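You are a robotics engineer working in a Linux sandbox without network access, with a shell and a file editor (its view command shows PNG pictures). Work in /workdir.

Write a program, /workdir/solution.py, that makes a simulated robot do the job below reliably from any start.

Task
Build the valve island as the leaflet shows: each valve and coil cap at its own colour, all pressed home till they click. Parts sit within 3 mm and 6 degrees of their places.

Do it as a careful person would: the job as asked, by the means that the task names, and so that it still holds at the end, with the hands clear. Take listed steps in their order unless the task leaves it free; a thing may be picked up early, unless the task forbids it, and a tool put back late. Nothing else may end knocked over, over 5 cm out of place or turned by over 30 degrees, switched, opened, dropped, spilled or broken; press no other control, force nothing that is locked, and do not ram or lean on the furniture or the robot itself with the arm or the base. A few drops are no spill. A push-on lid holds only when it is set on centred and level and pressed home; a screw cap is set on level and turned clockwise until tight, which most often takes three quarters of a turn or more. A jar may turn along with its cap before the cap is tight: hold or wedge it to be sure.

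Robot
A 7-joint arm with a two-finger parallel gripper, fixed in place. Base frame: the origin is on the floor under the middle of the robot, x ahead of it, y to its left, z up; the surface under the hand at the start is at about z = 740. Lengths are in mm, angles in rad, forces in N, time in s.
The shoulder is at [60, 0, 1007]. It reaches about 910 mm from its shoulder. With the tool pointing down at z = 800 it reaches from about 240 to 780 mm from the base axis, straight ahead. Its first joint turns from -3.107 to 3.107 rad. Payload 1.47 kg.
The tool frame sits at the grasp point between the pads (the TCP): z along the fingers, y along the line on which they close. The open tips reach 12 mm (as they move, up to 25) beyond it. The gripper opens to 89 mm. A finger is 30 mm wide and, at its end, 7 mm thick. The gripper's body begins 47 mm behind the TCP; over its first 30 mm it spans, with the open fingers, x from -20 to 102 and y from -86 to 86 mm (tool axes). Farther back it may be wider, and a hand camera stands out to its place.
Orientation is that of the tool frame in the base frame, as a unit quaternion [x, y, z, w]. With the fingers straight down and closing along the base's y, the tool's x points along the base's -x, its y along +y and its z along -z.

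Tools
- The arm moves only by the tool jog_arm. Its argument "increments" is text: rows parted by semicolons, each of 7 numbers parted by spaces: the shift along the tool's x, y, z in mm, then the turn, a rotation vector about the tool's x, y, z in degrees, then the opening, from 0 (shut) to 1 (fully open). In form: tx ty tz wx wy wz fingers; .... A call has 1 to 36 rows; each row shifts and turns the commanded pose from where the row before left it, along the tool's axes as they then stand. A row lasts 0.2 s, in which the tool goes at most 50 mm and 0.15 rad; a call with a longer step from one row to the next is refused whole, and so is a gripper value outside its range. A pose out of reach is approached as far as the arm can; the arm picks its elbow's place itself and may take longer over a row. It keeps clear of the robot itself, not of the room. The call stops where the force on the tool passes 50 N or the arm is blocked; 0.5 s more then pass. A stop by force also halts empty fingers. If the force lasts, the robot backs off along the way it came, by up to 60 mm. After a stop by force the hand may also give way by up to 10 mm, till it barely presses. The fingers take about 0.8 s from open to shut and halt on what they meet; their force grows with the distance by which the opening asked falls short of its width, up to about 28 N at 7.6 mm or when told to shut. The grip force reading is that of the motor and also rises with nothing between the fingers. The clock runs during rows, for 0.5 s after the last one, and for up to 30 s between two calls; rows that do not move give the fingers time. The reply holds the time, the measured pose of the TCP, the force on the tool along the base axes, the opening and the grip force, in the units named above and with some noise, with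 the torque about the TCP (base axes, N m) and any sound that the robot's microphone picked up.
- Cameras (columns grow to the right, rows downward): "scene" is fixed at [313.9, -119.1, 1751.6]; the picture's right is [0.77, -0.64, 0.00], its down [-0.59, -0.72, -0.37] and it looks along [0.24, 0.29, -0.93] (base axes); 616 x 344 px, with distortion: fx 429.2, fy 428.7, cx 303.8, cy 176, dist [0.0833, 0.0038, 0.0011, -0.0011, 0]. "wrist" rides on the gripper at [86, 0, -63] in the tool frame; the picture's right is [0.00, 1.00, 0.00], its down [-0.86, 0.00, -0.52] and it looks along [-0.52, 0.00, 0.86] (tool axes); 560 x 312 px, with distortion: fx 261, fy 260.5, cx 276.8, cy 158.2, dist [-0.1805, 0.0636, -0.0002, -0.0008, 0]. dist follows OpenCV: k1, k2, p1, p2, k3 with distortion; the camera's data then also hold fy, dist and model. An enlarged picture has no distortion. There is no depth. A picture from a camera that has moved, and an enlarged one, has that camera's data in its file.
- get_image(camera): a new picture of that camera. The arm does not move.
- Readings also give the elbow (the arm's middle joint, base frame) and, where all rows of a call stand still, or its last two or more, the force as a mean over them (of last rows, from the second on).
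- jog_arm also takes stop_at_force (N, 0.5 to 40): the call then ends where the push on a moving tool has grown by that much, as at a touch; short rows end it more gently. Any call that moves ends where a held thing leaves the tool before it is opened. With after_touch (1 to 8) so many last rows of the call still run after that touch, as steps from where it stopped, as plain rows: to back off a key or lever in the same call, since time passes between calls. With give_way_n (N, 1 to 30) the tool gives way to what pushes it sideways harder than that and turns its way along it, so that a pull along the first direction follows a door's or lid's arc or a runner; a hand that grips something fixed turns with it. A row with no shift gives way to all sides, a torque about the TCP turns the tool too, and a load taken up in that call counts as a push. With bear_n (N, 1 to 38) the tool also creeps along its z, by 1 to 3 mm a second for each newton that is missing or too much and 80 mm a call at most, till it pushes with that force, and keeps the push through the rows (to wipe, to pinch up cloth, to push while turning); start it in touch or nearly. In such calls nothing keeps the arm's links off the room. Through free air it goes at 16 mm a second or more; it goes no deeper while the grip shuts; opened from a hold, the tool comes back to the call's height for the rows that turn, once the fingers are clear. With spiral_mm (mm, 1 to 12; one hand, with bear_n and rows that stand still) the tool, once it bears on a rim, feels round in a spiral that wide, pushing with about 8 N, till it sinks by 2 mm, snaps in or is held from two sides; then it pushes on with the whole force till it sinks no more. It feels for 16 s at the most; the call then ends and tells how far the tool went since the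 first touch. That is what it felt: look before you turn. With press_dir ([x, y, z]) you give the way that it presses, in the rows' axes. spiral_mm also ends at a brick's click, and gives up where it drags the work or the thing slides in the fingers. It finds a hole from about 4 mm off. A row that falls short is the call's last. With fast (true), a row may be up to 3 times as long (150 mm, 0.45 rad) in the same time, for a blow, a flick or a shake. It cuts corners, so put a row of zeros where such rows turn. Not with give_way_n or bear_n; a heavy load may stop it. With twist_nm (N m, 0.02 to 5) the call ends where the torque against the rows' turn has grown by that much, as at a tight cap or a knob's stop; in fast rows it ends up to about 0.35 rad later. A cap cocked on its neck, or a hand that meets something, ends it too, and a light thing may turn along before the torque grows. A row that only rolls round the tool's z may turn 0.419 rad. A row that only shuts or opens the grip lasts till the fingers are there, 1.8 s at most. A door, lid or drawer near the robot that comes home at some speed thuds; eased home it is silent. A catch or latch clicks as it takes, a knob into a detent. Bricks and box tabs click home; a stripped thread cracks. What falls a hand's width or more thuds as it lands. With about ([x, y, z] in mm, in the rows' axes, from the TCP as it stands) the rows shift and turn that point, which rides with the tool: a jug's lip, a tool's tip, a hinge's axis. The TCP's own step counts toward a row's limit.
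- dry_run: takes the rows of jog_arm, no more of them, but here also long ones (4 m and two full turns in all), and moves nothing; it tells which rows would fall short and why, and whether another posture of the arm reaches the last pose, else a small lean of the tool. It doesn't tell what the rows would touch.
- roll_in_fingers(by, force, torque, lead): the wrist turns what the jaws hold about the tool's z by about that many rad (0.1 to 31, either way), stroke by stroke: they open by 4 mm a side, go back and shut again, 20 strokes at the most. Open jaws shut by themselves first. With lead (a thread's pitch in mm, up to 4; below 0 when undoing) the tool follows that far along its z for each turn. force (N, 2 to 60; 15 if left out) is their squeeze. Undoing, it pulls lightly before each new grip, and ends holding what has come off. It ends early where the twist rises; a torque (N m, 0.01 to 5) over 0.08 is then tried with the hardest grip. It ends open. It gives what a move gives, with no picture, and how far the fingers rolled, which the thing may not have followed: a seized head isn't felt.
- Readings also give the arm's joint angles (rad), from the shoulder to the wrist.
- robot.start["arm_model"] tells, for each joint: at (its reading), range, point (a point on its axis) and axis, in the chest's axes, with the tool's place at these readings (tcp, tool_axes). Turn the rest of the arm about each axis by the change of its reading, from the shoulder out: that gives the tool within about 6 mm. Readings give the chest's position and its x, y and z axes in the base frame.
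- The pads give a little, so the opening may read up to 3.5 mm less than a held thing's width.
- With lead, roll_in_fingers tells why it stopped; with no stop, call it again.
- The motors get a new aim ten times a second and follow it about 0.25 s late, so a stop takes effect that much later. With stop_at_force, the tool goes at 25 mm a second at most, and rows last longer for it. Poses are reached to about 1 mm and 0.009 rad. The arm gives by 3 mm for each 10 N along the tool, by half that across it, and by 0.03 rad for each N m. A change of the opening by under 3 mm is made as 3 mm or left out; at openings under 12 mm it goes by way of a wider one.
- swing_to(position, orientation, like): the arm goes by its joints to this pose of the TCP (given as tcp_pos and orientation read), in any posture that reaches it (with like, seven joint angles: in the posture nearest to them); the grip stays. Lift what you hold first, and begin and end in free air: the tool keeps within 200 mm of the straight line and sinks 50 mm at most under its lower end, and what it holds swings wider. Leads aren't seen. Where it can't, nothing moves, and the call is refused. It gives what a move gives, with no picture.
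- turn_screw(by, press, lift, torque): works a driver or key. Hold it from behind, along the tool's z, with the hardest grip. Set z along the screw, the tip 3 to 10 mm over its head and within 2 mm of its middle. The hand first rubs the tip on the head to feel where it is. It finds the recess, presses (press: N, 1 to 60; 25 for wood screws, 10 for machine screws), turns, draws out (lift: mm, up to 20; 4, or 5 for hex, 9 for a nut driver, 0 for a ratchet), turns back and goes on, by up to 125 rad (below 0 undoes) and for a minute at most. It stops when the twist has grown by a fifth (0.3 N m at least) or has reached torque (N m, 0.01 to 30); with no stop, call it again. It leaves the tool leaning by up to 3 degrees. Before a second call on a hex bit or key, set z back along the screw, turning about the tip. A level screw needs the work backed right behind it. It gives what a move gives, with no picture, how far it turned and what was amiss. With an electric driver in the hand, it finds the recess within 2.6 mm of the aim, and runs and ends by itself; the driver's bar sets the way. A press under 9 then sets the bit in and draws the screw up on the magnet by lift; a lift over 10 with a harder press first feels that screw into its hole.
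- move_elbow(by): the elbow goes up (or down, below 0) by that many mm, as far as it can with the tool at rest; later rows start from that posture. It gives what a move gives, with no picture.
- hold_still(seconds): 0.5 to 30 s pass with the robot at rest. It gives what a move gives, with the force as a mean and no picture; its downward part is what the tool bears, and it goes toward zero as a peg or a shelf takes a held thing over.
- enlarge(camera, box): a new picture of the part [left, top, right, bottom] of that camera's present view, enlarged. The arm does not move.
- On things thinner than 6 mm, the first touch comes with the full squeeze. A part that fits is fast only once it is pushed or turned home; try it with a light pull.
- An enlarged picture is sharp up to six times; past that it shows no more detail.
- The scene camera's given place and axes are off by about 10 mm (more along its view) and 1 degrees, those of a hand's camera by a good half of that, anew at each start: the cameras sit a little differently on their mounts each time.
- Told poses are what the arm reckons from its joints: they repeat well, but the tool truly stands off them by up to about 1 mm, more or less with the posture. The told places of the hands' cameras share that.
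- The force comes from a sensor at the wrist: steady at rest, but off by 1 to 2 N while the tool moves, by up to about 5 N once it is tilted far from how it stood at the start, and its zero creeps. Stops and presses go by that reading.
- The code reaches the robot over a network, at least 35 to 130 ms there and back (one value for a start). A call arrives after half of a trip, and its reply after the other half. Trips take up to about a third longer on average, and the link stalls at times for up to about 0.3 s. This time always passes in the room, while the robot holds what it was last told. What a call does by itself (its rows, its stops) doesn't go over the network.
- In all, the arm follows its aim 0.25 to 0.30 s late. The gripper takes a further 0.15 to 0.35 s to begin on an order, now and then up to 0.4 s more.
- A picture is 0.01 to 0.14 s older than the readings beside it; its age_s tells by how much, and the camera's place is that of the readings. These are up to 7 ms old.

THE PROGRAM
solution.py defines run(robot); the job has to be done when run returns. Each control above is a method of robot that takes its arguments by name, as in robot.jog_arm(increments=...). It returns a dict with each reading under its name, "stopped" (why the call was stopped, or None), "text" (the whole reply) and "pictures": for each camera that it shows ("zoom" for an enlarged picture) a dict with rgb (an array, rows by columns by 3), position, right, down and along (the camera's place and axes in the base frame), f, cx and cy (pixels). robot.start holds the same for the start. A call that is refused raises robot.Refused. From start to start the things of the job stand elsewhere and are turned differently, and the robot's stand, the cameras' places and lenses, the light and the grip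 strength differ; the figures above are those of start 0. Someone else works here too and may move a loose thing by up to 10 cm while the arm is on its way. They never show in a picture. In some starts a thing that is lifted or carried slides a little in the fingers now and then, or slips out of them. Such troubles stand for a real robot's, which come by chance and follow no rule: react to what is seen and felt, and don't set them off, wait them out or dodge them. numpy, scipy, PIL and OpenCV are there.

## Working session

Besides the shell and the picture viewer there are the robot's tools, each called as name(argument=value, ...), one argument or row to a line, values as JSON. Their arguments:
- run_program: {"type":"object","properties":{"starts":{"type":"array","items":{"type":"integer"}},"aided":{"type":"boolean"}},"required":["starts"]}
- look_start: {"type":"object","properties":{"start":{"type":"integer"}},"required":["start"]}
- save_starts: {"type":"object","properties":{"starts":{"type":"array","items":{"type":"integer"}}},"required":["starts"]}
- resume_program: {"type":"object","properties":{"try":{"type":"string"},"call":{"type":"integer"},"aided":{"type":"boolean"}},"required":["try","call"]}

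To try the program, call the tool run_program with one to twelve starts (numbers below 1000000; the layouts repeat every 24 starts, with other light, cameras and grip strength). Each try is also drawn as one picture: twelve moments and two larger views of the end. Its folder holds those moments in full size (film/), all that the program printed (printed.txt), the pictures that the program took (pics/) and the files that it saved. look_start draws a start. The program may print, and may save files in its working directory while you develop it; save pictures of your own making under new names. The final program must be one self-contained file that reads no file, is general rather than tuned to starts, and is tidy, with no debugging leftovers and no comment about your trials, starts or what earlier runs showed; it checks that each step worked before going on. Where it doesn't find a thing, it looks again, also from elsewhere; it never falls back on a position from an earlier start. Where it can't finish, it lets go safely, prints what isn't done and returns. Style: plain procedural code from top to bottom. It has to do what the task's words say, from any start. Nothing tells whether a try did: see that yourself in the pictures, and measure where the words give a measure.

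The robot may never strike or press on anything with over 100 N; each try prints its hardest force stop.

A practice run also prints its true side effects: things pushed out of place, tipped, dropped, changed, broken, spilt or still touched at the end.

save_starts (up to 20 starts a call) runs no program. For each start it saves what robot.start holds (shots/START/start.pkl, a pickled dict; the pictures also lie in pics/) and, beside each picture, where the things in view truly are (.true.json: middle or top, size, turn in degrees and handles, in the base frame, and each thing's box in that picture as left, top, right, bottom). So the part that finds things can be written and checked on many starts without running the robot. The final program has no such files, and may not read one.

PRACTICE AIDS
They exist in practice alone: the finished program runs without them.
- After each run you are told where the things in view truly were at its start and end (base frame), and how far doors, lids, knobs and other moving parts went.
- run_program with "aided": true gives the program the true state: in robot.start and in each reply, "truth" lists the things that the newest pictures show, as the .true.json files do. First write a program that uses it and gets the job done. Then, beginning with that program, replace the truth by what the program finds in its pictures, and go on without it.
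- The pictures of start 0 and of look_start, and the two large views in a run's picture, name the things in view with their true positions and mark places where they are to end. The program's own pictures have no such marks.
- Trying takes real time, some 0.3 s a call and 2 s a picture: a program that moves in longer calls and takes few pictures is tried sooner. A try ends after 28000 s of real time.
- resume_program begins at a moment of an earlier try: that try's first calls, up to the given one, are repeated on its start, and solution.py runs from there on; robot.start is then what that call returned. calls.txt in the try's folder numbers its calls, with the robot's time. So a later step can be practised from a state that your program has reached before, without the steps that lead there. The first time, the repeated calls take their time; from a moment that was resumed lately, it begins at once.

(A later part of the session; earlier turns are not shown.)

```bash
cd /workdir && wc -l src/*.py && cat src/10_base.py src/15_solids.py src/20_kit.py
```

```text
   83 src/10_base.py
   77 src/15_solids.py
   69 src/20_kit.py
   51 src/30_arm.py
  104 src/35_room.py
  104 src/40_move.py
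  207 src/45_camera.py
  110 src/48_paint.py
   57 src/50_fit.py
   82 src/55_table.py
  167 src/60_search.py
 1111 total
from contextlib import suppress
from functools import cache
from types import SimpleNamespace as Bag

import cv2
import numpy as np
from scipy import ndimage
from scipy.optimize import least_squares
from scipy.spatial import ConvexHull
from scipy.spatial.transform import Rotation

X, Y, Z = np.eye(3)


class Stuck(Exception):
    """A step that did not work out; the caller tries it another way or gives up."""


# ---------------------------------------------------------------- poses (4 x 4 matrices, mm)

def unit(v):
    v = np.asarray(v, float)
    return v / np.maximum(np.linalg.norm(v, axis=-1, keepdims=True), 1e-9)


def pose(rotation=np.eye(3), place=(0, 0, 0)):
    """One pose, or a stack of them, from rotation matrices and places."""
    rotation, place = np.asarray(rotation, float), np.asarray(place, float)
    out = np.zeros(np.broadcast_shapes(rotation.shape[:-2], place.shape[:-1]) + (4, 4))
    out[..., :3, :3], out[..., :3, 3], out[..., 3, 3] = rotation, place, 1
    return out


def turn(axis, degrees):
    return Rotation.from_rotvec(np.radians(degrees)[..., None] * unit(axis)).as_matrix()


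def inverse(p):
    back = np.swapaxes(p[..., :3, :3], -1, -2)
    return pose(back, -(back @ p[..., :3, 3:])[..., 0])


def carry(p, points):
    """Points given in the frame of p (or of each p of a stack), in the outer frame."""
    points = np.asarray(points, float)
    if points.ndim == 1:
        return p[..., :3, :3] @ points + p[..., :3, 3]
    return points @ np.swapaxes(p[..., :3, :3], -1, -2) + p[..., None, :3, 3]


def shifted(p, shift):
    return pose(p[..., :3, :3], p[..., :3, 3] + shift)


def nudged(p, step):
    """p shifted by step[:3] and turned by the rotation vector step[3:], both in its own axes."""
    return p @ pose(Rotation.from_rotvec(step[3:]).as_matrix(), step[:3])


def step_between(a, b):
    """The step with which nudged() takes a to b."""
    d = inverse(a) @ b
    return np.r_[d[:3, 3], Rotation.from_matrix(d[:3, :3]).as_rotvec()]


def frame_along(z, x):
    """The rotation with this z axis whose x axis lies nearest to x."""
    z = unit(z)
    y = unit(np.cross(z, x))
    return np.stack([np.cross(y, z), y, np.broadcast_to(z, y.shape)], axis=-1)


def heading(degrees):
    angle = np.radians(degrees)
    return np.stack([np.cos(angle), np.sin(angle), 0 * angle], axis=-1)


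def bearing_of(vector):
    return np.degrees(np.arctan2(vector[..., 1], vector[..., 0]))


def grid(*axes):
    return np.stack(np.meshgrid(*axes, indexing="ij"), axis=-1).reshape(-1, len(axes)).astype(float)


# ---------------------------------------------------------------- shapes, as unions of convex solids

def solid(corners, material):
    hull = ConvexHull(corners)
    return Bag(corners=hull.points[hull.vertices], hull=hull, material=material,
               planes=np.unique(hull.equations.round(5), axis=0))


def block(material, xs, ys, zs):
    return solid(grid(xs, ys, zs), material)


def lathe(material, profile, place=(0, 0, 0), axis=Z, sides=20):
    """A round (or, with six sides, hexagonal) solid from (height, diameter) pairs along an axis."""
    rim = heading(np.arange(sides) * 360 / sides + 90) / 2 * (1.008 if sides > 6 else 1)
    corners = np.concatenate([rim * diameter + Z * height for height, diameter in profile])
    return solid(carry(pose(frame_along(axis, X), place), corners), material)


def depth_inside(body, points):
    return -(points @ body.planes[:, :3].T + body.planes[:, 3]).max(-1)


def shape(solids, spacing):
    """Solids with points spread over their edges and their faces, about spacing apart."""
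    edges, faces = [], []
    for index, body in enumerate(solids):
        hull, normals = body.hull, body.hull.equations[:, :3]
        for f, (triangle, neighbours) in enumerate(zip(hull.simplices, hull.neighbors)):
            for k, g in enumerate(neighbours):
                if g > f and normals[f] @ normals[g] < 0.9999:
                    a, b = hull.points[np.delete(triangle, k)]
                    length = np.linalg.norm(b - a)
                    count = int(np.ceil(length / spacing))
                    edges += [[*(a + (b - a) * (i + 0.5) / count), *unit(b - a), *normals[f], *normals[g],
                               length / count, index] for i in range(count)]
        a, b, c = hull.points[hull.simplices].transpose(1, 0, 2)
        areas = np.cumsum(np.linalg.norm(np.cross(b - a, c - a), axis=1) / 2)
        count = int(np.ceil(areas[-1] / (2 * spacing) ** 2)) + 8
        order = np.arange(count) + 0.5
        f = np.searchsorted(areas, order / count * areas[-1])
        s, t = np.sqrt(order * 0.7548777 % 1)[:, None], (order * 0.5698403 % 1)[:, None]
        points = a[f] + s * (b[f] - a[f] + t * (c[f] - b[f]))
        faces += list(np.c_[points, normals[f], np.full(count, areas[-1] / count), np.full(count, index)])

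    def exposed(rows, outward):
        probes = rows[:, :3] + 0.02 * outward
        return rows[np.max([depth_inside(body, probes) for body in solids], axis=0) < 0]

    edges, faces = np.array(edges), np.array(faces)
    edges, faces = exposed(edges, edges[:, 6:9] + edges[:, 9:12]), exposed(faces, faces[:, 3:6])
    corners = np.concatenate([body.corners for body in solids])
    return Bag(solids=solids, corners=corners, middle=(corners.min(0) + corners.max(0)) / 2,
               radius=np.linalg.norm(corners - (corners.min(0) + corners.max(0)) / 2, axis=1).max(),
               edges=Bag(at=edges[:, :3], along=edges[:, 3:6], sides=edges[:, 6:12].reshape(-1, 2, 3),
                         length=edges[:, 12], solid=edges[:, 13].astype(int)),
               faces=Bag(at=faces[:, :3], normal=faces[:, 3:6], area=faces[:, 6], solid=faces[:, 7].astype(int)))


def ray_span(body, origins, directions):
    """Where rays enter and leave a solid, in multiples of their directions (enter > leave: they miss)."""
    height = origins @ body.planes[:, :3].T + body.planes[:, 3]
    rate = directions @ body.planes[:, :3].T + 1e-9
    t = -height / rate
    return np.where(rate < 0, t, -np.inf).max(-1), np.where(rate > 0, t, np.inf).min(-1)


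def hidden(solids, points, eye):
    """Which of the points are hidden from the eye by one of the solids."""
    toward = unit(eye - points)
    out = np.zeros(len(points), bool)
    for body in solids:
        enter, leave = ray_span(body, points, toward)
        out |= leave > np.maximum(enter, 0) + 0.04
    return out


# ---------------------------------------------------------------- the kit, as drawn in the leaflet
# The manifold's frame: origin on its top face, x to the right, y to the back, z up.
# A part's frame lies likewise when it is seated, with its origin on the face that it sits on.

NOMINAL_TABLE = 740.0
MANIFOLD_HEIGHT = 32.0
STATIONS = {"green": -66.0, "blue": -22.0, "red": 22.0, "yellow": 66.0}
HOLES = np.array([(x, y, 0) for x in STATIONS.values() for y in (-16, 16)]
                 + [(-112, 0, 0), (108, -17, 0), (108, 17, 0)], float)


def peg(diameter, y=0):
    return lathe("brass", [(-9, diameter - 2), (-8, diameter), (1, diameter)], (0, y, 0))


def hole(diameter, z, outward, place=(0, 0, 0)):
    return lathe("hole", [(z - outward, diameter), (z + outward * 0.1, diameter)], place)


def manifold_solids():
    stickers = [block(colour, (x - 20, x + 20), ys, zs) for colour, x in STATIONS.items()
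                for ys, zs in (((-47, -34), (-30, -27.9)), ((-32.1, -31), (-19, -3)))]
    screws = [lathe("steel", [(-30, 9), (-24, 9)], place) for place in grid((-120, 114), (-40, 40), (0,))]
    holes = [hole(diameter, 0, 1, place) for place, diameter in zip(HOLES, [6.5, 10.5] * 4 + [10.5, 8.5, 8.5])]
    return [block("alloy", (-132, 126), (-32, 32), (-31, 0)), block("board", (-132, 126), (-48, 48), (-32, -28)),
            *stickers, *screws, *holes]


def board_solids():
    """The board with rails for the valves, and the one with pins for coils and caps."""
    def posts(diameter, height, places):
        return [lathe("white", [(1, diameter), (height, diameter)], (x, y, 0)) for x, y in places]

    plate = block("board", (-76, 76), (-122, 122), (0, 9))
    rails = [block("white", (x - 3, x + 3), (y - 24, y + 24), (1, 20))
             for x, y in grid((-45.5, -26.5, 26.5, 45.5), (12, -78))]
    return ([plate, *rails, *posts(21, 21, [(0, 94)])],
            [plate, *posts(7.5, 18, grid((-36, 36), (30, 92))), *posts(19, 21, [(0, -90), (50, -90)]),
             *posts(5, 15, [(-50, -32), (0, -32), (50, -32), (-50, -90)])])


def valve_solids(colour):
    return [block(colour, (-11.9, 11.9), (-26.8, 26.8), (0.2, 27.9)), peg(5.5, -16), peg(9.4, 16),
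            lathe("steel", [(26, 8.4), (54.2, 8.4)], (0, 10, 0)),
            lathe("steel", [(54, 6.2), (62.2, 6.2), (63, 4.6)], (0, 10, 0)),
            lathe("brass", [(26, 12.7), (32, 12.7)], (0, -18, 0), sides=6),
            lathe("navy", [(26, 9), (36, 9)], (0, -18, 0)), block("label", (-10, 10), (-26.9, -26), (15, 24))]


def coil_solids():
    blades = [block("steel", (x - 2.3, x + 2.3), (13, 19.5), (z - 0.4, z + 0.4)) for x, z in ((0, 19), (-6, 10), (6, 10))]
    return [block("black", (-12, 12), (-14, 14), (0, 26)), hole(9.6, 26, 1), hole(9.6, 0, -1), *blades,
            block("label", (-10, 10), (-14.1, -13), (9.3, 19))]


def cap_solids(colour):
    return [lathe(colour, [(0, 18.8), (11, 18.8), (14, 15.6)]), hole(6.5, 0, -1)]


def silencer_solids():
    return [peg(8), lathe("brass", [(0, 17.3), (7, 17.3)], sides=6), lathe("bronze", [(6, 14.8), (26, 12), (27, 10)])]


def elbow_solids():
    return [peg(10), lathe("brass", [(0, 19.6), (6, 19.6)], sides=6), lathe("black", [(5, 16), (26, 16), (28, 12)]),
            lathe("black", [(0, 13.3), (20.5, 13.3)], (0, 0, 19.5), -Y),
            lathe("navy", [(10, 12), (23, 12)], (0, 0, 19.5), -Y)]
```

```bash
cd /workdir && cat src/30_arm.py src/35_room.py src/40_move.py
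```

```text
# ---------------------------------------------------------------- the arm's kinematics

def read_arm(start):
    model = start["arm_model"]
    chest = pose(np.array(start["chest axes"]).T, start["chest position"])
    axes = unit(np.array(model["axis"]) @ chest[:3, :3].T)
    tool = pose(Rotation.from_matrix(np.array(model["tool_axes"]).T).as_matrix(), model["tcp"])
    return Bag(at=np.array(model["at"]), limits=np.array(model["range"]), axes=axes,
               points=carry(chest, model["point"]), tool=chest @ tool,
               cross=np.array([np.cross(np.eye(3), axis) for axis in axes]))


def arm_frames(arm, joints):
    """A point on each joint, its axis and the tool's pose, for a stack of postures."""
    rotation, place = np.tile(np.eye(3), (len(joints), 1, 1)), np.zeros((len(joints), 3))
    points, axes = [], []
    for j, cross in enumerate(arm.cross):
        points.append(rotation @ arm.points[j] + place)
        axes.append(rotation @ arm.axes[j])
        angle = (joints[:, j] - arm.at[j])[:, None, None]
        rotation = rotation @ (np.eye(3) + np.sin(angle) * cross + (1 - np.cos(angle)) * (cross @ cross))
        place = points[-1] - rotation @ arm.points[j]
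    return np.stack(points, 1), np.stack(axes, 1), pose(rotation, place) @ arm.tool


def solve_joints(arm, goals, joints, swivel=None, rounds=30):
    """Postures for a stack of tool poses, begun from the given ones, and which of them are good.

    A good posture reaches its pose, is neither stretched out nor leaning back, and has room in every joint.
    With swivel, the third joint is drawn toward that angle, which sets the elbow's place.
    """
    joints = np.array(np.broadcast_to(joints, (len(goals), 7)))
    for step in range(rounds):
        points, axes, tool = arm_frames(arm, joints)
        twist = Rotation.from_matrix(goals[:, :3, :3] @ np.swapaxes(tool[:, :3, :3], 1, 2)).as_rotvec()
        error = np.c_[(goals[:, :3, 3] - tool[:, :3, 3]) / 300, twist]
        rates = np.concatenate([np.cross(axes, tool[:, None, :3, 3] - points) / 300, axes], axis=2)
        pull = np.zeros_like(joints)
        if swivel is not None and step < rounds - 4:
            pull[:, 2] = 0.6 * (swivel - joints[:, 2])
        square = np.swapaxes(rates, 1, 2) @ rates
        wanted = error - (pull[:, None] @ rates)[:, 0]
        change = pull + (rates @ np.linalg.solve(square + 0.002 * np.eye(6), wanted[..., None]))[..., 0]
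        joints += change / np.maximum(1, np.abs(change).max(1, keepdims=True) / 0.5)
        joints[:, 1::2] = np.clip(joints[:, 1::2], *arm.limits[1::2].T)
    joints[:, ::2] = (joints[:, ::2] + np.pi) % (2 * np.pi) - np.pi
    room = np.minimum(joints - arm.limits[:, 0], arm.limits[:, 1] - joints).min(1)
    good = (np.abs(error).max(1) < 0.002) & (room > 0.15) & (np.linalg.eigvalsh(square)[:, 0] > 0.008)
    return joints, good & (joints[:, 1] > -0.7)


# ---------------------------------------------------------------- the hand's shape and the room around it

FULL_GAP = 88.8
CLEARANCES = (0, 1, 4, 8, 18, 70)
BARE, TIGHT, ROOMY, BODY, SWING, LINK = range(6)
MAP_CORNER, MAP_SIZE = np.array([-520, -330]), np.array([1160, 640])
SKY = 2000.0


def tip_reach(gap):
    """How far the fingertips stand beyond the TCP. The fingers swing on parallel links."""
    return np.sqrt(55 ** 2 - (gap / 2 - 9) ** 2) - 30.0


@cache
def hand_shape(shut, opened):
    """The hand in the tool's frame, with all that its fingers sweep between two gaps."""
    def slab(side, *outline):
        return solid([(s * x, side * y, z) for x, y, z in outline for s in (-1, 1)], "hand")

    inner, outer, tip, back = shut / 2, opened / 2, tip_reach(shut), tip_reach(opened) - 38
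    fingers = [slab(side, (15, inner, tip), (15, outer + 7, tip), (15, inner, back), (15, outer + 7, back),
                    (9, outer + 13, tip - 9), (9, outer + 18, back)) for side in (-1, 1)]
    links = [slab(side, (14, inner + 2, back), (14, outer + 18, back), (15, outer + 50, back - 24),
                  (15, outer + 50, back - 42), (15, 12, -50), (15, 45, -95))
             for side in (-1, 1)]
    body = [solid([*grid((-22, 22), (-46, 46), (-47,)), *grid((-35, 35), (-50, 50), (-90, -155))], "hand"),
            block("hand", (-55, -30), (-17, 17), (-125, -80)),
            block("hand", (72, 104), (-24, 24), (-100, -61)),
            solid([*grid((72, 104), (-14, 14), (-98,)), *grid((30,), (-14, 14), (-110, -155))], "hand"),
            lathe("hand", [(-155, 90), (-225, 90)], sides=8)]
    fine, rough = shape(fingers, 2.4), shape(links + body, 7)
    fine, rough = [np.concatenate([s.corners, s.edges.at, s.faces.at]) for s in (fine, rough)]
    return Bag(fingers=fingers + links, solids=fingers + links + body, points=np.concatenate([fine, rough]),
               levels=np.repeat([TIGHT, BODY], [len(fine), len(rough)]))


def footprint(corners, size):
    """The cells of a map that a convex set of corners (given in cells) covers."""
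    outline = cv2.convexHull(np.round(corners[:, 1::-1] * 16).astype(np.int32))
    return cv2.fillConvexPoly(np.zeros(size, np.uint8), outline, 1, shift=4)


def height_map(job, things):
    """The heights of things (solids and their pose) in the manifold's frame, in cells of 1 mm."""
    heights = np.full(MAP_SIZE, -MANIFOLD_HEIGHT, np.float32)
    for solids, placed in things:
        to_map = shifted(inverse(job.manifold) @ placed, [*-MAP_CORNER, 0])
        for body in solids:
            corners = carry(to_map, body.corners)
            low, high = np.clip([corners.min(0)[:2], corners.max(0)[:2] + 2], 0, MAP_SIZE).astype(int)
            cells = grid(*map(range, low, high), [0])
            enter, leave = ray_span(body, carry(inverse(to_map), cells), to_map[2, :3])
            window = heights[low[0]:high[0], low[1]:high[1]]
            np.maximum(window, np.where(enter < leave, leave, -np.inf).reshape(window.shape), out=window)
    return heights


def as_room(job, layers):
    return Bag(layers=np.array(layers, np.float32), to_cells=shifted(inverse(job.manifold), [*(0.5 - MAP_CORNER), 0]))


def make_room(job, heights):
    """A height map, grown by each of the clearances."""
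    layers, grown = [], 0
    for clearance in CLEARANCES:
        while grown < clearance:
            step = clearance - grown if clearance - grown > 20 else min(5, clearance - grown)
            form = cv2.MORPH_RECT if step > 20 else cv2.MORPH_ELLIPSE
            heights, grown = cv2.dilate(heights, cv2.getStructuringElement(form, (2 * step + 1,) * 2)), grown + step
        layers.append(heights + clearance)
    return as_room(job, layers)


def placed_parts(job, without=None):
    return [(part.kind.solids, part.pose) for part in job.parts if part.pose is not None and part is not without]


def room_of(job, things):
    """The room with its fixtures, all that is foreign, and these things."""
    return make_room(job, np.maximum(job.standing, height_map(job, things)))


def intrusion(room, poses, points, levels):
    """For each pose, how far it has to rise till all its points are clear (below 0: they are)."""
    frames = (room.to_cells @ poses)[:, :3].astype(np.float32)
    points = np.c_[points, np.ones(len(points))].astype(np.float32)
    out = np.zeros(len(frames))
    for first in range(0, len(frames), 400):
        x, y, z = np.swapaxes(frames[first:first + 400], 0, 1) @ points.T
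        x, y = (np.clip(v, 0, size - 1).astype(np.int32) for v, size in zip((x, y), MAP_SIZE))
        out[first:first + 400] = (room.layers.take((levels * MAP_SIZE[0] + x) * MAP_SIZE[1] + y) - z).max(1)
    return out


def arm_is_clear(job, room, joints):
    """Whether the forearm and the wrist keep off the room, for a stack of postures."""
    points, _, _ = arm_frames(job.arm, joints)
    elbow, wrist, flange = points[:, 3], points[:, 5], points[:, 6]
    along = [elbow + share * (wrist - elbow) for share in np.linspace(0, 1, 6)] + [flange]
    places = pose(place=np.stack(along, 1).reshape(-1, 3))
    return (intrusion(room, places, np.zeros((1, 3)), LINK).reshape(len(joints), -1) < 0).all(1)


# ---------------------------------------------------------------- moving

def note(job, reply):
    """Takes in the readings of a reply."""
    job.tool = pose(Rotation.from_quat(reply["orientation"]).as_matrix(), reply["tcp_pos"])
    job.joints = np.array(reply["joint angles"])
    job.gap, job.reply = reply["finger_gap"], reply
    job.clicks += "snap" in reply["text"] or "click" in reply["text"]
    return reply


def jog(job, steps, **options):
    rows = [[*step[:3], *np.degrees(step[3:]), job.opening] for step in steps]
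    text = ";".join(" ".join(f"{value:.4f}" for value in row) for row in rows)
    return note(job, job.robot.jog_arm(increments=text, **options))


def set_gap(job, gap):
    job.opening = float(np.clip(gap / FULL_GAP, 0, 1))
    jog(job, np.zeros((1, 6)))


def glide(job, goal, guard=None, row=30.0):
    """Straight on from the commanded pose to goal. False if a touch of guard newtons ended it early."""
    start, whole = job.aim, step_between(job.aim, goal)
    length = np.linalg.norm(whole[:3])
    count = int(np.clip(max(length / row, np.linalg.norm(whole[3:]) / 0.1) + 1, 1, 36))
    way = [nudged(start, whole * share) for share in np.linspace(0, 1, count + 1)]
    options = {"stop_at_force": guard} if guard else {}
    stopped = jog(job, [step_between(a, b) for a, b in zip(way, way[1:])], **options)["stopped"]
    share = step_between(start, job.tool)[:3] @ whole[:3] / max(length, 1) ** 2 if stopped else 1
    job.aim = nudged(start, whole * share)
    return not stopped


def postures(job, room, goals):
    """For each tool pose the best posture that keeps off the room, and its cost (inf: there is none)."""
    joints, costs = np.zeros((len(goals), 7)), np.full(len(goals), np.inf)
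    bearing = np.arctan2(goals[:, 1, 3], goals[:, 0, 3])
    for swivel in (0, 0.7, -0.7):
        open_ = np.flatnonzero(np.isinf(costs))
        if len(open_):
            seeds = np.tile([0, 0.3, swivel, 1.6, 0, 1.2, 0], (len(open_), 1))
            seeds[:, 0] = bearing[open_] - 0.7 * swivel
            seeds[:, 6] = bearing[open_] - np.arctan2(goals[open_, 0, 1], -goals[open_, 1, 1])
            joints[open_], good = solve_joints(job.arm, goals[open_], seeds, swivel)
            if room is not None:
                good &= arm_is_clear(job, room, joints[open_])
            costs[open_[good]] = 0.5 * abs(swivel) + 0.02 * (joints[open_[good]][:, [4, 6]] ** 2).sum(1)
    return joints, costs


def outline_points(job):
    """Points on the hand and on what it holds, in the tool's frame."""
    gap = round(job.gap / 4) * 4
    points = hand_shape(gap, gap).points
    return points if job.held is None else np.concatenate([points, carry(job.in_hand, job.held.kind.rough.faces.at)])


def way_is_free(job, start, end):
    joints = np.linspace(start, end, int(np.abs(end - start).max() / 0.025) + 2)
    lift = intrusion(job.room, arm_frames(job.arm, joints)[2], outline_points(job), SWING)
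    return lift.max() < 2 and arm_is_clear(job, job.room, joints).all()


def swing(job, joints, goal=None):
    """Along the straight way in joint space to a posture; in halves where the tool would stray far."""
    way = arm_frames(job.arm, np.linspace(job.joints, joints, 15))[2]
    places, goal = way[:, :3, 3], way[-1] if goal is None else goal
    stray = np.linalg.norm(places - np.linspace(places[0], places[-1], 15), axis=1).max()
    if stray > 130 or places[:, 2].min() < min(places[0, 2], places[-1, 2]) - 30:
        swing(job, (job.joints + joints) / 2)
    try:
        reply = job.robot.swing_to(position=goal[:3, 3].tolist(), like=joints.tolist(),
                                   orientation=Rotation.from_matrix(goal[:3, :3]).as_quat().tolist())
    except job.robot.Refused as refusal:
        raise Stuck(f"a swing was refused: {refusal}")
    job.aim = goal
    if note(job, reply)["stopped"]:
        job.aim = job.tool
        raise Stuck(f"a swing was stopped: {reply['stopped']}")


def travel(job, goal, joints):
    """Through free air to a tool pose, by the lowest way that keeps off the room."""
    def detours(tool, posture):
        inward = -unit(tool[:3, 3] * [1, 1, 0]) * max(0, np.linalg.norm(tool[:2, 3]) - 450)
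        poses = shifted(tool, np.array([50 * Z, 110 * Z, 60 * Z + inward / 2, 180 * Z + inward]))
        found, good = solve_joints(job.arm, poses, posture)
        return [(0, [])] + [(k + 1, [found[k]]) for k in np.flatnonzero(good)]

    (joints,), (good,) = solve_joints(job.arm, goal[None], joints)
    if not good:
        raise Stuck("the pose is out of reach")
    ways = [(a + b, [job.joints, *first, *last, joints])
            for a, first in detours(job.tool, job.joints) for b, last in detours(goal, joints)]
    for _, way in sorted(ways, key=lambda entry: entry[0]):
        if all(way_is_free(job, a, b) for a, b in zip(way, way[1:])):
            for posture in way[1:-1]:
                swing(job, posture)
            return swing(job, joints, goal)
    raise Stuck("no free way leads there")
```

```bash
cd /workdir && cat src/45_camera.py src/48_paint.py src/50_fit.py
```

```text
# ---------------------------------------------------------------- the wrist camera

def told_pose(picture):
    axes = np.array([picture["right"], picture["down"], picture["along"]]).T
    return pose(Rotation.from_matrix(axes).as_matrix(), picture["position"])


def project(view, points):
    seen = carry(inverse(view.pose), points)
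    return seen[..., :2] / np.maximum(seen[..., 2:], 1e-3) * view.f + view.centre


def on_level(view, pixels, level):
    """Where the rays through these pixels meet a height."""
    rays = np.c_[(pixels - view.centre) / view.f, np.ones(len(pixels))] @ view.pose[:3, :3].T
    return view.pose[:3, 3] + rays * ((level - view.pose[2, 3]) / rays[:, 2:])


def sample(image, pixels, outside=0):
    """The image at these pixels (rows of columns of x, y), interpolated."""
    return cv2.remap(image, np.asarray(pixels, np.float32), None, cv2.INTER_LINEAR, borderValue=(outside,) * 4)


def photograph(job, box):
    """An enlarged picture, free of distortion, of a part of the wrist camera's view."""
    picture = job.robot.enlarge(camera="wrist", box=[int(round(b)) for b in box])["pictures"]["zoom"]
    told = told_pose(picture)
    return Bag(rgb=picture["rgb"], f=picture["f"], centre=np.array([picture["cx"], picture["cy"]]), told=told,
               pose=told @ job.lens.error, tool=job.tool, gap=job.gap)


def photograph_of(job, point, radius):
    lens = job.lens
    seen = carry(inverse(job.tool @ lens.mount @ lens.error), point)
    centre = cv2.projectPoints(seen[None], np.zeros(3), np.zeros(3), lens.matrix, lens.distortion)[0].ravel()
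    half = lens.size * np.clip(radius / seen[2] * lens.matrix[0, 0] / lens.size[1], 1 / 12, 1 / 2)
    centre = np.clip(centre, half, lens.size - half)
    return photograph(job, [*(centre - half), *(centre + half)])


def poses_to_look(job, eye, point, downs):
    """Tool poses that put the camera at eye, aimed at point, with the picture's down toward these headings."""
    along = point - eye
    camera = pose(frame_along(along, np.cross(heading(downs), along)), eye)
    return camera @ inverse(job.lens.mount @ job.lens.error)


def look_from(job, eye, point, downs):
    """Brings the camera to eye, in the first of the turns that can be reached."""
    goals = poses_to_look(job, eye, point, np.array(downs, float))
    joints, costs = postures(job, job.room, goals)
    clear = intrusion(job.room, goals, outline_points(job), SWING) < 0
    for k in np.flatnonzero(clear & np.isfinite(costs))[:2]:
        with suppress(Stuck):
            travel(job, goals[k], joints[k])
            return True
    return False


# ---------------------------------------------------------------- finding the manifold

def dark_spots(view, size):
    """The middles of round dark spots up to this many pixels across."""
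    grey = cv2.GaussianBlur(cv2.cvtColor(view.rgb, cv2.COLOR_RGB2GRAY).astype(np.float32), (0, 0), 0.7)
    around = cv2.morphologyEx(grey, cv2.MORPH_CLOSE, cv2.getStructuringElement(cv2.MORPH_ELLIPSE, (size | 1,) * 2))
    _, labels, boxes, centres = cv2.connectedComponentsWithStats((grey < 0.6 * around).astype(np.uint8))
    spots = []
    for k, (left, top, width, height, area) in list(enumerate(boxes))[1:]:
        if area >= 5 and min(left, top, grey.shape[1] - left - width, grey.shape[0] - top - height) > 0:
            pixels = np.argwhere(labels[top:top + height, left:left + width] == k)
            spread = np.linalg.eigvalsh(np.cov(pixels.T, bias=True) + np.eye(2) / 12)
            if spread[0] > 0.25 * spread[1] and area > 0.93 * 4 * np.pi * np.sqrt(spread.prod()):
                spots.append(centres[k])
    return np.reshape(spots, (-1, 2))


def match_holes(view):
    """The manifold's pose if its pattern of holes shows in the view, else None."""
    level = NOMINAL_TABLE + MANIFOLD_HEIGHT
    spots = dark_spots(view, int(16 * view.f / (view.pose[2, 3] - level)))
    seen, pattern = on_level(view, spots, level) @ [1, 1j, 0], HOLES @ [1, 1j, 0]
    best, found = 8.5, None
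    for a, b in np.argwhere(np.abs(np.abs(seen[:, None] - seen) / 88 - 1) < 0.1):
        scale = (seen[b] - seen[a]) / 88
        for origin in seen[a] - pattern[:4] * scale:
            misses = np.abs((origin + pattern * scale)[:, None] - seen).min(1)
            score = np.maximum(0, 1 - (misses / 5) ** 2).sum()
            if score > best:
                best, found = score, pose(turn(Z, np.degrees(np.angle(scale))), (origin.real, origin.imag, level))
    return found


def find_manifold(job):
    """Looks round the table from high up and close to the robot."""
    for reach, bearing in grid((570, 660, 440), (0, -35, -65, 30, 60, -95)):
        eye, point = heading(bearing) * 520 + Z * (NOMINAL_TABLE + 390), heading(bearing) * reach + Z * NOMINAL_TABLE
        goals = poses_to_look(job, eye, point, np.array([bearing + 180]))
        joints, costs = postures(job, None, goals)
        with suppress(Stuck):
            if np.isinf(costs[0]):
                continue
            swing(job, joints[0], goals[0])
            job.manifold = match_holes(photograph(job, job.lens.size[[0, 1, 0, 1]] * [0.12, 0, 0.88, 0.76]))
            if job.manifold is not None:
                return
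    raise Stuck("the manifold is nowhere in sight")


def calibrate(job, views, height):
    """Fits the camera's true place on the hand and the manifold's pose to the holes in these views."""
    def unpack(x):
        rise = x[8] if height is None else height - job.manifold[2, 3]
        return nudged(job.lens.error, x[:6]), nudged(job.manifold, np.r_[x[6:8], rise, 0, 0, x[9]])

    def misses(x):
        error, manifold = unpack(x)
        out = [x[:3] / 30, x[3:6] / 0.05, x[8:9] / 50]
        for view, holes, pixels in pairs:
            view.pose = view.told @ error
            size = np.linalg.norm(view.pose[:3, 3] - manifold[:3, 3]) / view.f
            out.append((project(view, carry(manifold, holes)) - pixels).ravel() * size)
        return np.concatenate(out)

    spots = [dark_spots(v, int(18 * v.f / np.linalg.norm(v.pose[:3, 3] - job.manifold[:3, 3]))) for v in views]
    x = np.zeros(10)
    for leeway in (35, 3):
        pairs, (error, manifold) = [], unpack(x)
        for view, pixels in zip(views, spots):
            view.pose = view.told @ error
            apart = on_level(view, pixels, manifold[2, 3]) - carry(manifold, HOLES)[:, None]
            shifts = apart[np.linalg.norm(apart, axis=2) < leeway]
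            if len(shifts):
                gaps = np.linalg.norm(apart - shifts[:, None, None], axis=3)
                gaps = gaps[np.argmin(np.minimum(gaps.min(2), 10).sum(1))]
                near = gaps.min(1) < min(8, leeway)
                if near.sum() >= 6:
                    pairs.append((view, HOLES[near], pixels[gaps.argmin(1)[near]]))
        if len(pairs) < 5:
            raise Stuck("the manifold's holes show in too few pictures")
        x = least_squares(misses, x, loss="soft_l1", f_scale=0.3, x_scale="jac").x
    DEBUG('cal', x.round(4).tolist(), [len(p[1]) for p in pairs], misses(x)[6:].std().round(3))
    job.lens.error, job.manifold = unpack(x)


def feel_height(job):
    """The height at which the shut fingertips meet the manifold's top, or None."""
    set_gap(job, 0)
    goals = job.manifold @ pose(frame_along(-Z, heading(np.array([90, 45, 135]))), Z * (tip_reach(0) + 90))
    joints, costs = postures(job, job.room, goals)
    travel(job, goals[costs.argmin()], joints[costs.argmin()])
    above = job.aim
    touched = glide(job, shifted(above, -80 * Z), guard=5) and not glide(job, shifted(above, -98 * Z), guard=2, row=1.5)
    height = job.tool[2, 3] - tip_reach(0)
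    DEBUG('touch', touched, height, job.manifold[2, 3], job.reply['contact_force'])
    glide(job, above)
    return height if touched and abs(height - job.manifold[2, 3]) < 4 else None


def stations_over(job, shift):
    """Takes the camera high over the work place, to one station after the other."""
    front = bearing_of(-job.manifold[:3, 1])
    back_row, front_row = [(x, 40, 0) for x in (260, 110, -60, -220)], [(x, -140, -100) for x in (-220, -60, 110, 260)]
    for x, y, ahead in back_row + front_row:
        eye = carry(job.manifold, np.array([x, y, 370]) + shift)
        if look_from(job, eye, eye + job.manifold[:3, :3] @ [0, ahead, -400], front + np.array([0, 25, -25, 50, -50])):
            yield


def quarters(job):
    corners = grid((0, 0.46), (0, 0.46))
    return [photograph(job, np.r_[corner, corner + 0.54] * job.lens.size[[0, 1, 0, 1]]) for corner in corners]


def first_look(job):
    """Pictures of the whole work place, from the free space over the manifold; they also calibrate the camera."""
    x, y = np.indices(MAP_SIZE) + MAP_CORNER[:, None, None]
    unknown = np.select([x < -355, (x > 420) | (y > 165)], [SKY, 260], 45)
    job.room = make_room(job, unknown.astype(np.float32))
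    front = bearing_of(-job.manifold[:3, 1])
    middle, close_ups, tiles = job.manifold[:3, 3], [], []
    for eye, down in (((0, 50, 230), 0), ((-120, -10, 210), 80), ((0, -150, 250), 0), ((120, -10, 210), -80)):
        if look_from(job, carry(job.manifold, eye), middle, front + down + np.array([0, 25, -25])):
            close_ups.append(photograph_of(job, middle, 90))
    for _ in stations_over(job, 0):
        close_ups.append(photograph_of(job, middle, 100))
        tiles += quarters(job)
    job.cal = close_ups
    calibrate(job, close_ups, None)
    calibrate(job, close_ups, feel_height(job))
    for view in tiles:
        view.pose = view.told @ job.lens.error
    return tiles


def begin(robot):
    """The job's state at the start."""
    job = Bag(robot=robot, arm=read_arm(robot.start), clicks=0, held=None, in_hand=None, parts=[],
              opening=1.0, random=np.random.default_rng(0))
    note(job, robot.start)
    job.aim = job.tool
    picture = robot.start["pictures"]["wrist"]
    matrix = np.array([[picture["f"], 0, picture["cx"]], [0, picture["fy"], picture["cy"]], [0, 0, 1]])
    job.lens = Bag(matrix=matrix, distortion=np.array(picture["dist"], float), error=np.eye(4),
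                   size=np.array(picture["rgb"].shape[1::-1], float), mount=inverse(job.tool) @ told_pose(picture))
    return job


# ---------------------------------------------------------------- colours, and what a picture should show

# Each material shows in three tones, from shaded to lit. A tone is red, green and blue (on a scale where the
# table is TABLE_COLOUR), then the spread of its lightness and of its tint, in bins.
TABLE_COLOUR, BOARD_COLOUR = (80, 100, 93), (70, 67, 73)
TONES = {
    "table": ((52, 64, 58, 2.3, 1.5), (74, 93, 85, 1.2, 0.8), (80, 100, 93, 1.0, 0.6)),
    "board": ((34, 32, 32, 2.7, 2.7), (54, 51, 54, 1.5, 1.0), (70, 67, 73, 1.0, 0.7)),
    "alloy": ((59, 58, 53, 2.0, 5.0), (132, 125, 119, 1.6, 1.0), (232, 235, 251, 1.8, 1.6)),
    "white": ((55, 52, 49, 2.4, 1.8), (107, 104, 102, 1.7, 0.7), (185, 182, 182, 1.0, 0.7)),
    "label": ((53, 54, 49, 2.4, 1.8), (64, 63, 52, 2.1, 6.0), (90, 89, 88, 2.6, 1.2)),
    "steel": ((87, 86, 74, 2.0, 6.0), (144, 142, 136, 1.3, 1.0), (148, 150, 156, 3.5, 1.3)),
    "brass": ((60, 54, 32, 1.8, 4.1), (110, 93, 58, 1.6, 1.1), (160, 150, 122, 2.2, 2.5)),
    "bronze": ((58, 47, 28, 2.1, 2.3), (87, 67, 42, 1.5, 1.0), (112, 84, 52, 1.0, 0.6)),
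    "black": ((13, 13, 11, 2.1, 3.4), (38, 39, 37, 1.2, 1.9), (61, 61, 63, 1.5, 0.9)),
    "hole": ((3, 2, 2, 1.1, 2.4), (7, 8, 6, 1.8, 2.8), (16, 16, 15, 3.9, 2.0)),
    "navy": ((22, 28, 54, 2.4, 1.7), (46, 47, 64, 2.4, 4.2), (40, 48, 90, 1.8, 1.5)),
    "green": ((22, 52, 28, 2.2, 1.1), (62, 105, 74, 3.0, 1.6), (44, 98, 59, 1.2, 0.8)),
    "blue": ((19, 29, 52, 2.2, 2.3), (40, 65, 125, 1.3, 0.7), (61, 83, 142, 1.7, 1.3)),
    "red": ((70, 22, 18, 2.1, 2.5), (137, 42, 36, 1.2, 0.9), (141, 61, 60, 1.6, 1.7)),
    "yellow": ((72, 62, 21, 2.0, 1.9), (158, 134, 40, 1.3, 0.6), (183, 159, 72, 1.6, 1.3)),
    "hand": ((23, 24, 22, 1.7, 1.7), (32, 33, 32, 1.3, 1.3), (75, 84, 80, 2.4, 2.8))}
MATERIALS = list(TONES)
FOREIGN = len(MATERIALS)
BINS = (24, 40, 40)


def tint(colours):
    """Red and blue against green; it hardly changes with the shade."""
    log = np.log(np.asarray(colours, np.float32) + 8)
    return log[..., ::2] - log[..., 1:2]


def colour_coordinates(colours):
    tints = np.arcsinh(tint(colours) / 0.15) * 6.3 + 20
    return np.log(np.mean(colours, axis=-1) / 8 + 1) * 6.6, tints[..., 0], tints[..., 1]


@cache
def likelihoods():
    """The log of the chance of each bin of colours, for each material and then for foreign things of any colour."""
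    bins, tables = grid(*map(range, BINS)) + 0.5, np.zeros((len(TONES), np.prod(BINS)))
    for table, tones in zip(tables, TONES.values()):
        for *colour, light, hue in tones:
            bell = np.exp(-0.5 * (((bins - colour_coordinates(colour)) / [light, hue, hue]) ** 2).sum(1))
            table += bell / bell.sum() / len(tones)
    tables = np.r_[tables, 0.3 * tables.max(0, keepdims=True)]
    return np.log(tables + 0.03 * (tables.mean(0) + 1 / len(bins))).astype(np.float32)


def develop(job, view):
    """Evens out a picture's colour cast and exposure, by the table and the boards in it, and finds its edges."""
    colours = cv2.GaussianBlur(view.rgb.astype(np.float32), (0, 0), 0.7) * job.balance.astype(np.float32)
    few, ratios = colours[::4, ::4].reshape(-1, 3), [np.ones(50)]
    for colour in (TABLE_COLOUR, BOARD_COLOUR):
        ratios.append(colour[1] / few[np.linalg.norm(tint(few) - tint(colour), axis=1) < 0.04, 1])
    colours *= np.median(np.concatenate(ratios))
    smooth = cv2.GaussianBlur(colours / 100, (0, 0), 0.7)
    gx, gy = cv2.Sobel(smooth, -1, 1, 0, scale=1 / 8), cv2.Sobel(smooth, -1, 0, 1, scale=1 / 8)
    view.edges = np.dstack([(gx * gx - gy * gy).mean(2), (2 * gx * gy).mean(2)])
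    view.bins = np.ravel_multi_index([v.astype(int) for v in colour_coordinates(colours)], BINS, "clip").astype(np.int32)
    view.colours = colours
    return view


def window_of(view, points):
    pixels = project(view, points)
    (left, top), (right, bottom) = np.clip([pixels.min(0), pixels.max(0) + 2], 0, view.bins.shape[::-1]).astype(int)
    return np.s_[top:bottom, left:right]


def paint(view, solids, placed, nearness, materials):
    """Draws solids into two layers over a view: one holds 1 / depth, the other the material's index."""
    to_own = inverse(placed) @ view.pose
    for body in solids:
        rows, columns = window = window_of(view, carry(placed, body.corners))
        heights = body.planes[:, :3] @ to_own[:3, 3] + body.planes[:, 3]
        if nearness[window].size and heights.max() > 0:
            a, b, c = (-body.planes[:, :3] @ to_own[:3, :3] / heights[:, None]).T[..., None, None].astype(np.float32)
            x, y = (((np.r_[span] - centre) / view.f).astype(np.float32) for span, centre in zip((columns, rows), view.centre))
            crossings = a * x + (b * y[:, None] + c)
            enter, leave = crossings[heights > 0].min(0), crossings[heights < 0].max(0, initial=0)
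            hit = (enter > leave) & (enter > nearness[window])
            nearness[window][hit], materials[window][hit] = enter[hit], MATERIALS.index(body.material)


def imagine(job, view, things):
    """Notes with a view how near the known things and the fingers are, and how well they explain its colours."""
    lens = np.array([[view.f, 0, view.centre[0]], [0, view.f, view.centre[1]], [0, 0, 1]])
    table = inverse(view.pose) @ job.manifold @ pose(place=(*MAP_CORNER, -MANIFOLD_HEIGHT))
    own = cv2.warpPerspective(np.uint8(~job.foreign), lens @ table[:3, [1, 0, 3]], view.bins.shape[::-1])
    view.materials = np.where(own, MATERIALS.index("table"), FOREIGN).astype(np.uint8)
    view.nearness = np.zeros(view.bins.shape, np.float32)
    view.nearness[[0, -1]] = view.nearness[:, [0, -1]] = 1
    gap = round(view.gap)
    add_to(view, [(hand_shape(gap, gap).fingers, view.tool), *job.fixtures, *things])


def add_to(view, things):
    for solids, placed in things:
        paint(view, solids, placed, view.nearness, view.materials)
    view.explained = likelihoods()[view.materials, view.bins]


def gain(view, material, where):
    """How much better than the imagined scene a material explains some pixels (indices into the flat picture)."""
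    table = likelihoods()
    return np.clip(table.take(material * table.shape[1] + view.bins.take(where)) - view.explained.take(where), -2, 3)


# ---------------------------------------------------------------- fitting a shape to the edges in pictures

def seen_edges(form, placed, view):
    """The edge points of a shape that the camera can see."""
    edges, eye = form.edges, carry(inverse(placed), view.pose[:3, 3])
    facing = np.einsum("nk,nsk->ns", eye - edges.at, edges.sides) > 0
    sharp = (edges.sides[:, 0] * edges.sides[:, 1]).sum(1) < 0.9
    k = np.flatnonzero((facing[:, 0] != facing[:, 1]) | (facing.all(1) & sharp))
    k = k[~hidden(form.solids, edges.at[k], eye)]
    return k[in_sight(view, carry(placed, edges.at[k]))]


def in_sight(view, points):
    """Which of the points lie in the picture, and not behind what is known to be there."""
    depth = carry(inverse(view.pose), points)[:, 2]
    return sample(view.nearness, project(view, points)[None], outside=1)[0] * (depth - 2) < 1 if len(depth) else depth > 0


def edge_matches(form, placed, view, k, reach):
    """For edge points: how far off (in pixels) the picture's edge lies, its weight, and how the pose moves it."""
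    to_camera, at = inverse(view.pose) @ placed, form.edges.at[k]
    pixels = project(view, carry(placed, at))
    tangent = project(view, carry(placed, at + form.edges.along[k])) - pixels
    normal = unit(tangent[:, ::-1] * [1, -1])
    steps = np.arange(-reach, reach + 1)
    field = sample(view.edges, pixels[:, None] + steps[:, None] * normal[:, None])
    nx, ny = normal[:, :1], normal[:, 1:]
    strength = np.sqrt(np.maximum(0, field[..., 0] * (nx * nx - ny * ny) + field[..., 1] * 2 * nx * ny))
    peak = (strength[:, 1:-1] >= strength[:, :-2]) & (strength[:, 1:-1] > strength[:, 2:])
    merit = peak * (strength / (strength + 0.03) * np.exp(-2 * (steps / reach) ** 2))[:, 1:-1]
    best = merit.argmax(1) + 1
    before, top, after = (strength[np.arange(len(k)), best + d] for d in (-1, 0, 1))
    offset = steps[best] + np.clip(0.5 * (after - before) / np.maximum(2 * top - before - after, 1e-6), -0.5, 0.5)
    seen = carry(to_camera, at)
    rate = np.c_[normal * view.f, -((pixels - view.centre) * normal).sum(1)] / seen[:, 2:] @ to_camera[:3, :3]
    length = np.linalg.norm(tangent, axis=1) * form.edges.length[k]
    return Bag(offset=offset, merit=merit.max(1), length=length, normal=normal, rates=np.c_[rate, np.cross(at, rate)])


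def fit_edges(form, placed, views, reaches, stiffness=(1e-3,) * 3 + (1,) * 3):
    """Moves a shape till its edges lie on those in the pictures, looking so many mm wide in each round."""
    start, seen = placed, None
    for count, reach in enumerate(reaches):
        seen = seen if count % 3 else [seen_edges(form, placed, view) for view in views]
        matrix = np.diag(np.array(stiffness, float))
        pull = matrix @ step_between(placed, start)
        for view, k in zip(views, seen):
            if len(k):
                pixels = max(3, int(reach * view.f / np.linalg.norm(view.pose[:3, 3] - placed[:3, 3])))
                m = edge_matches(form, placed, view, k, pixels)
                weights = m.merit * m.length / (1 + (3 * m.offset / pixels) ** 2)
                matrix += m.rates.T @ (m.rates * weights[:, None])
                pull += m.rates.T @ (weights * m.offset)
        placed = nudged(placed, np.linalg.solve(matrix, pull))
    return placed
```

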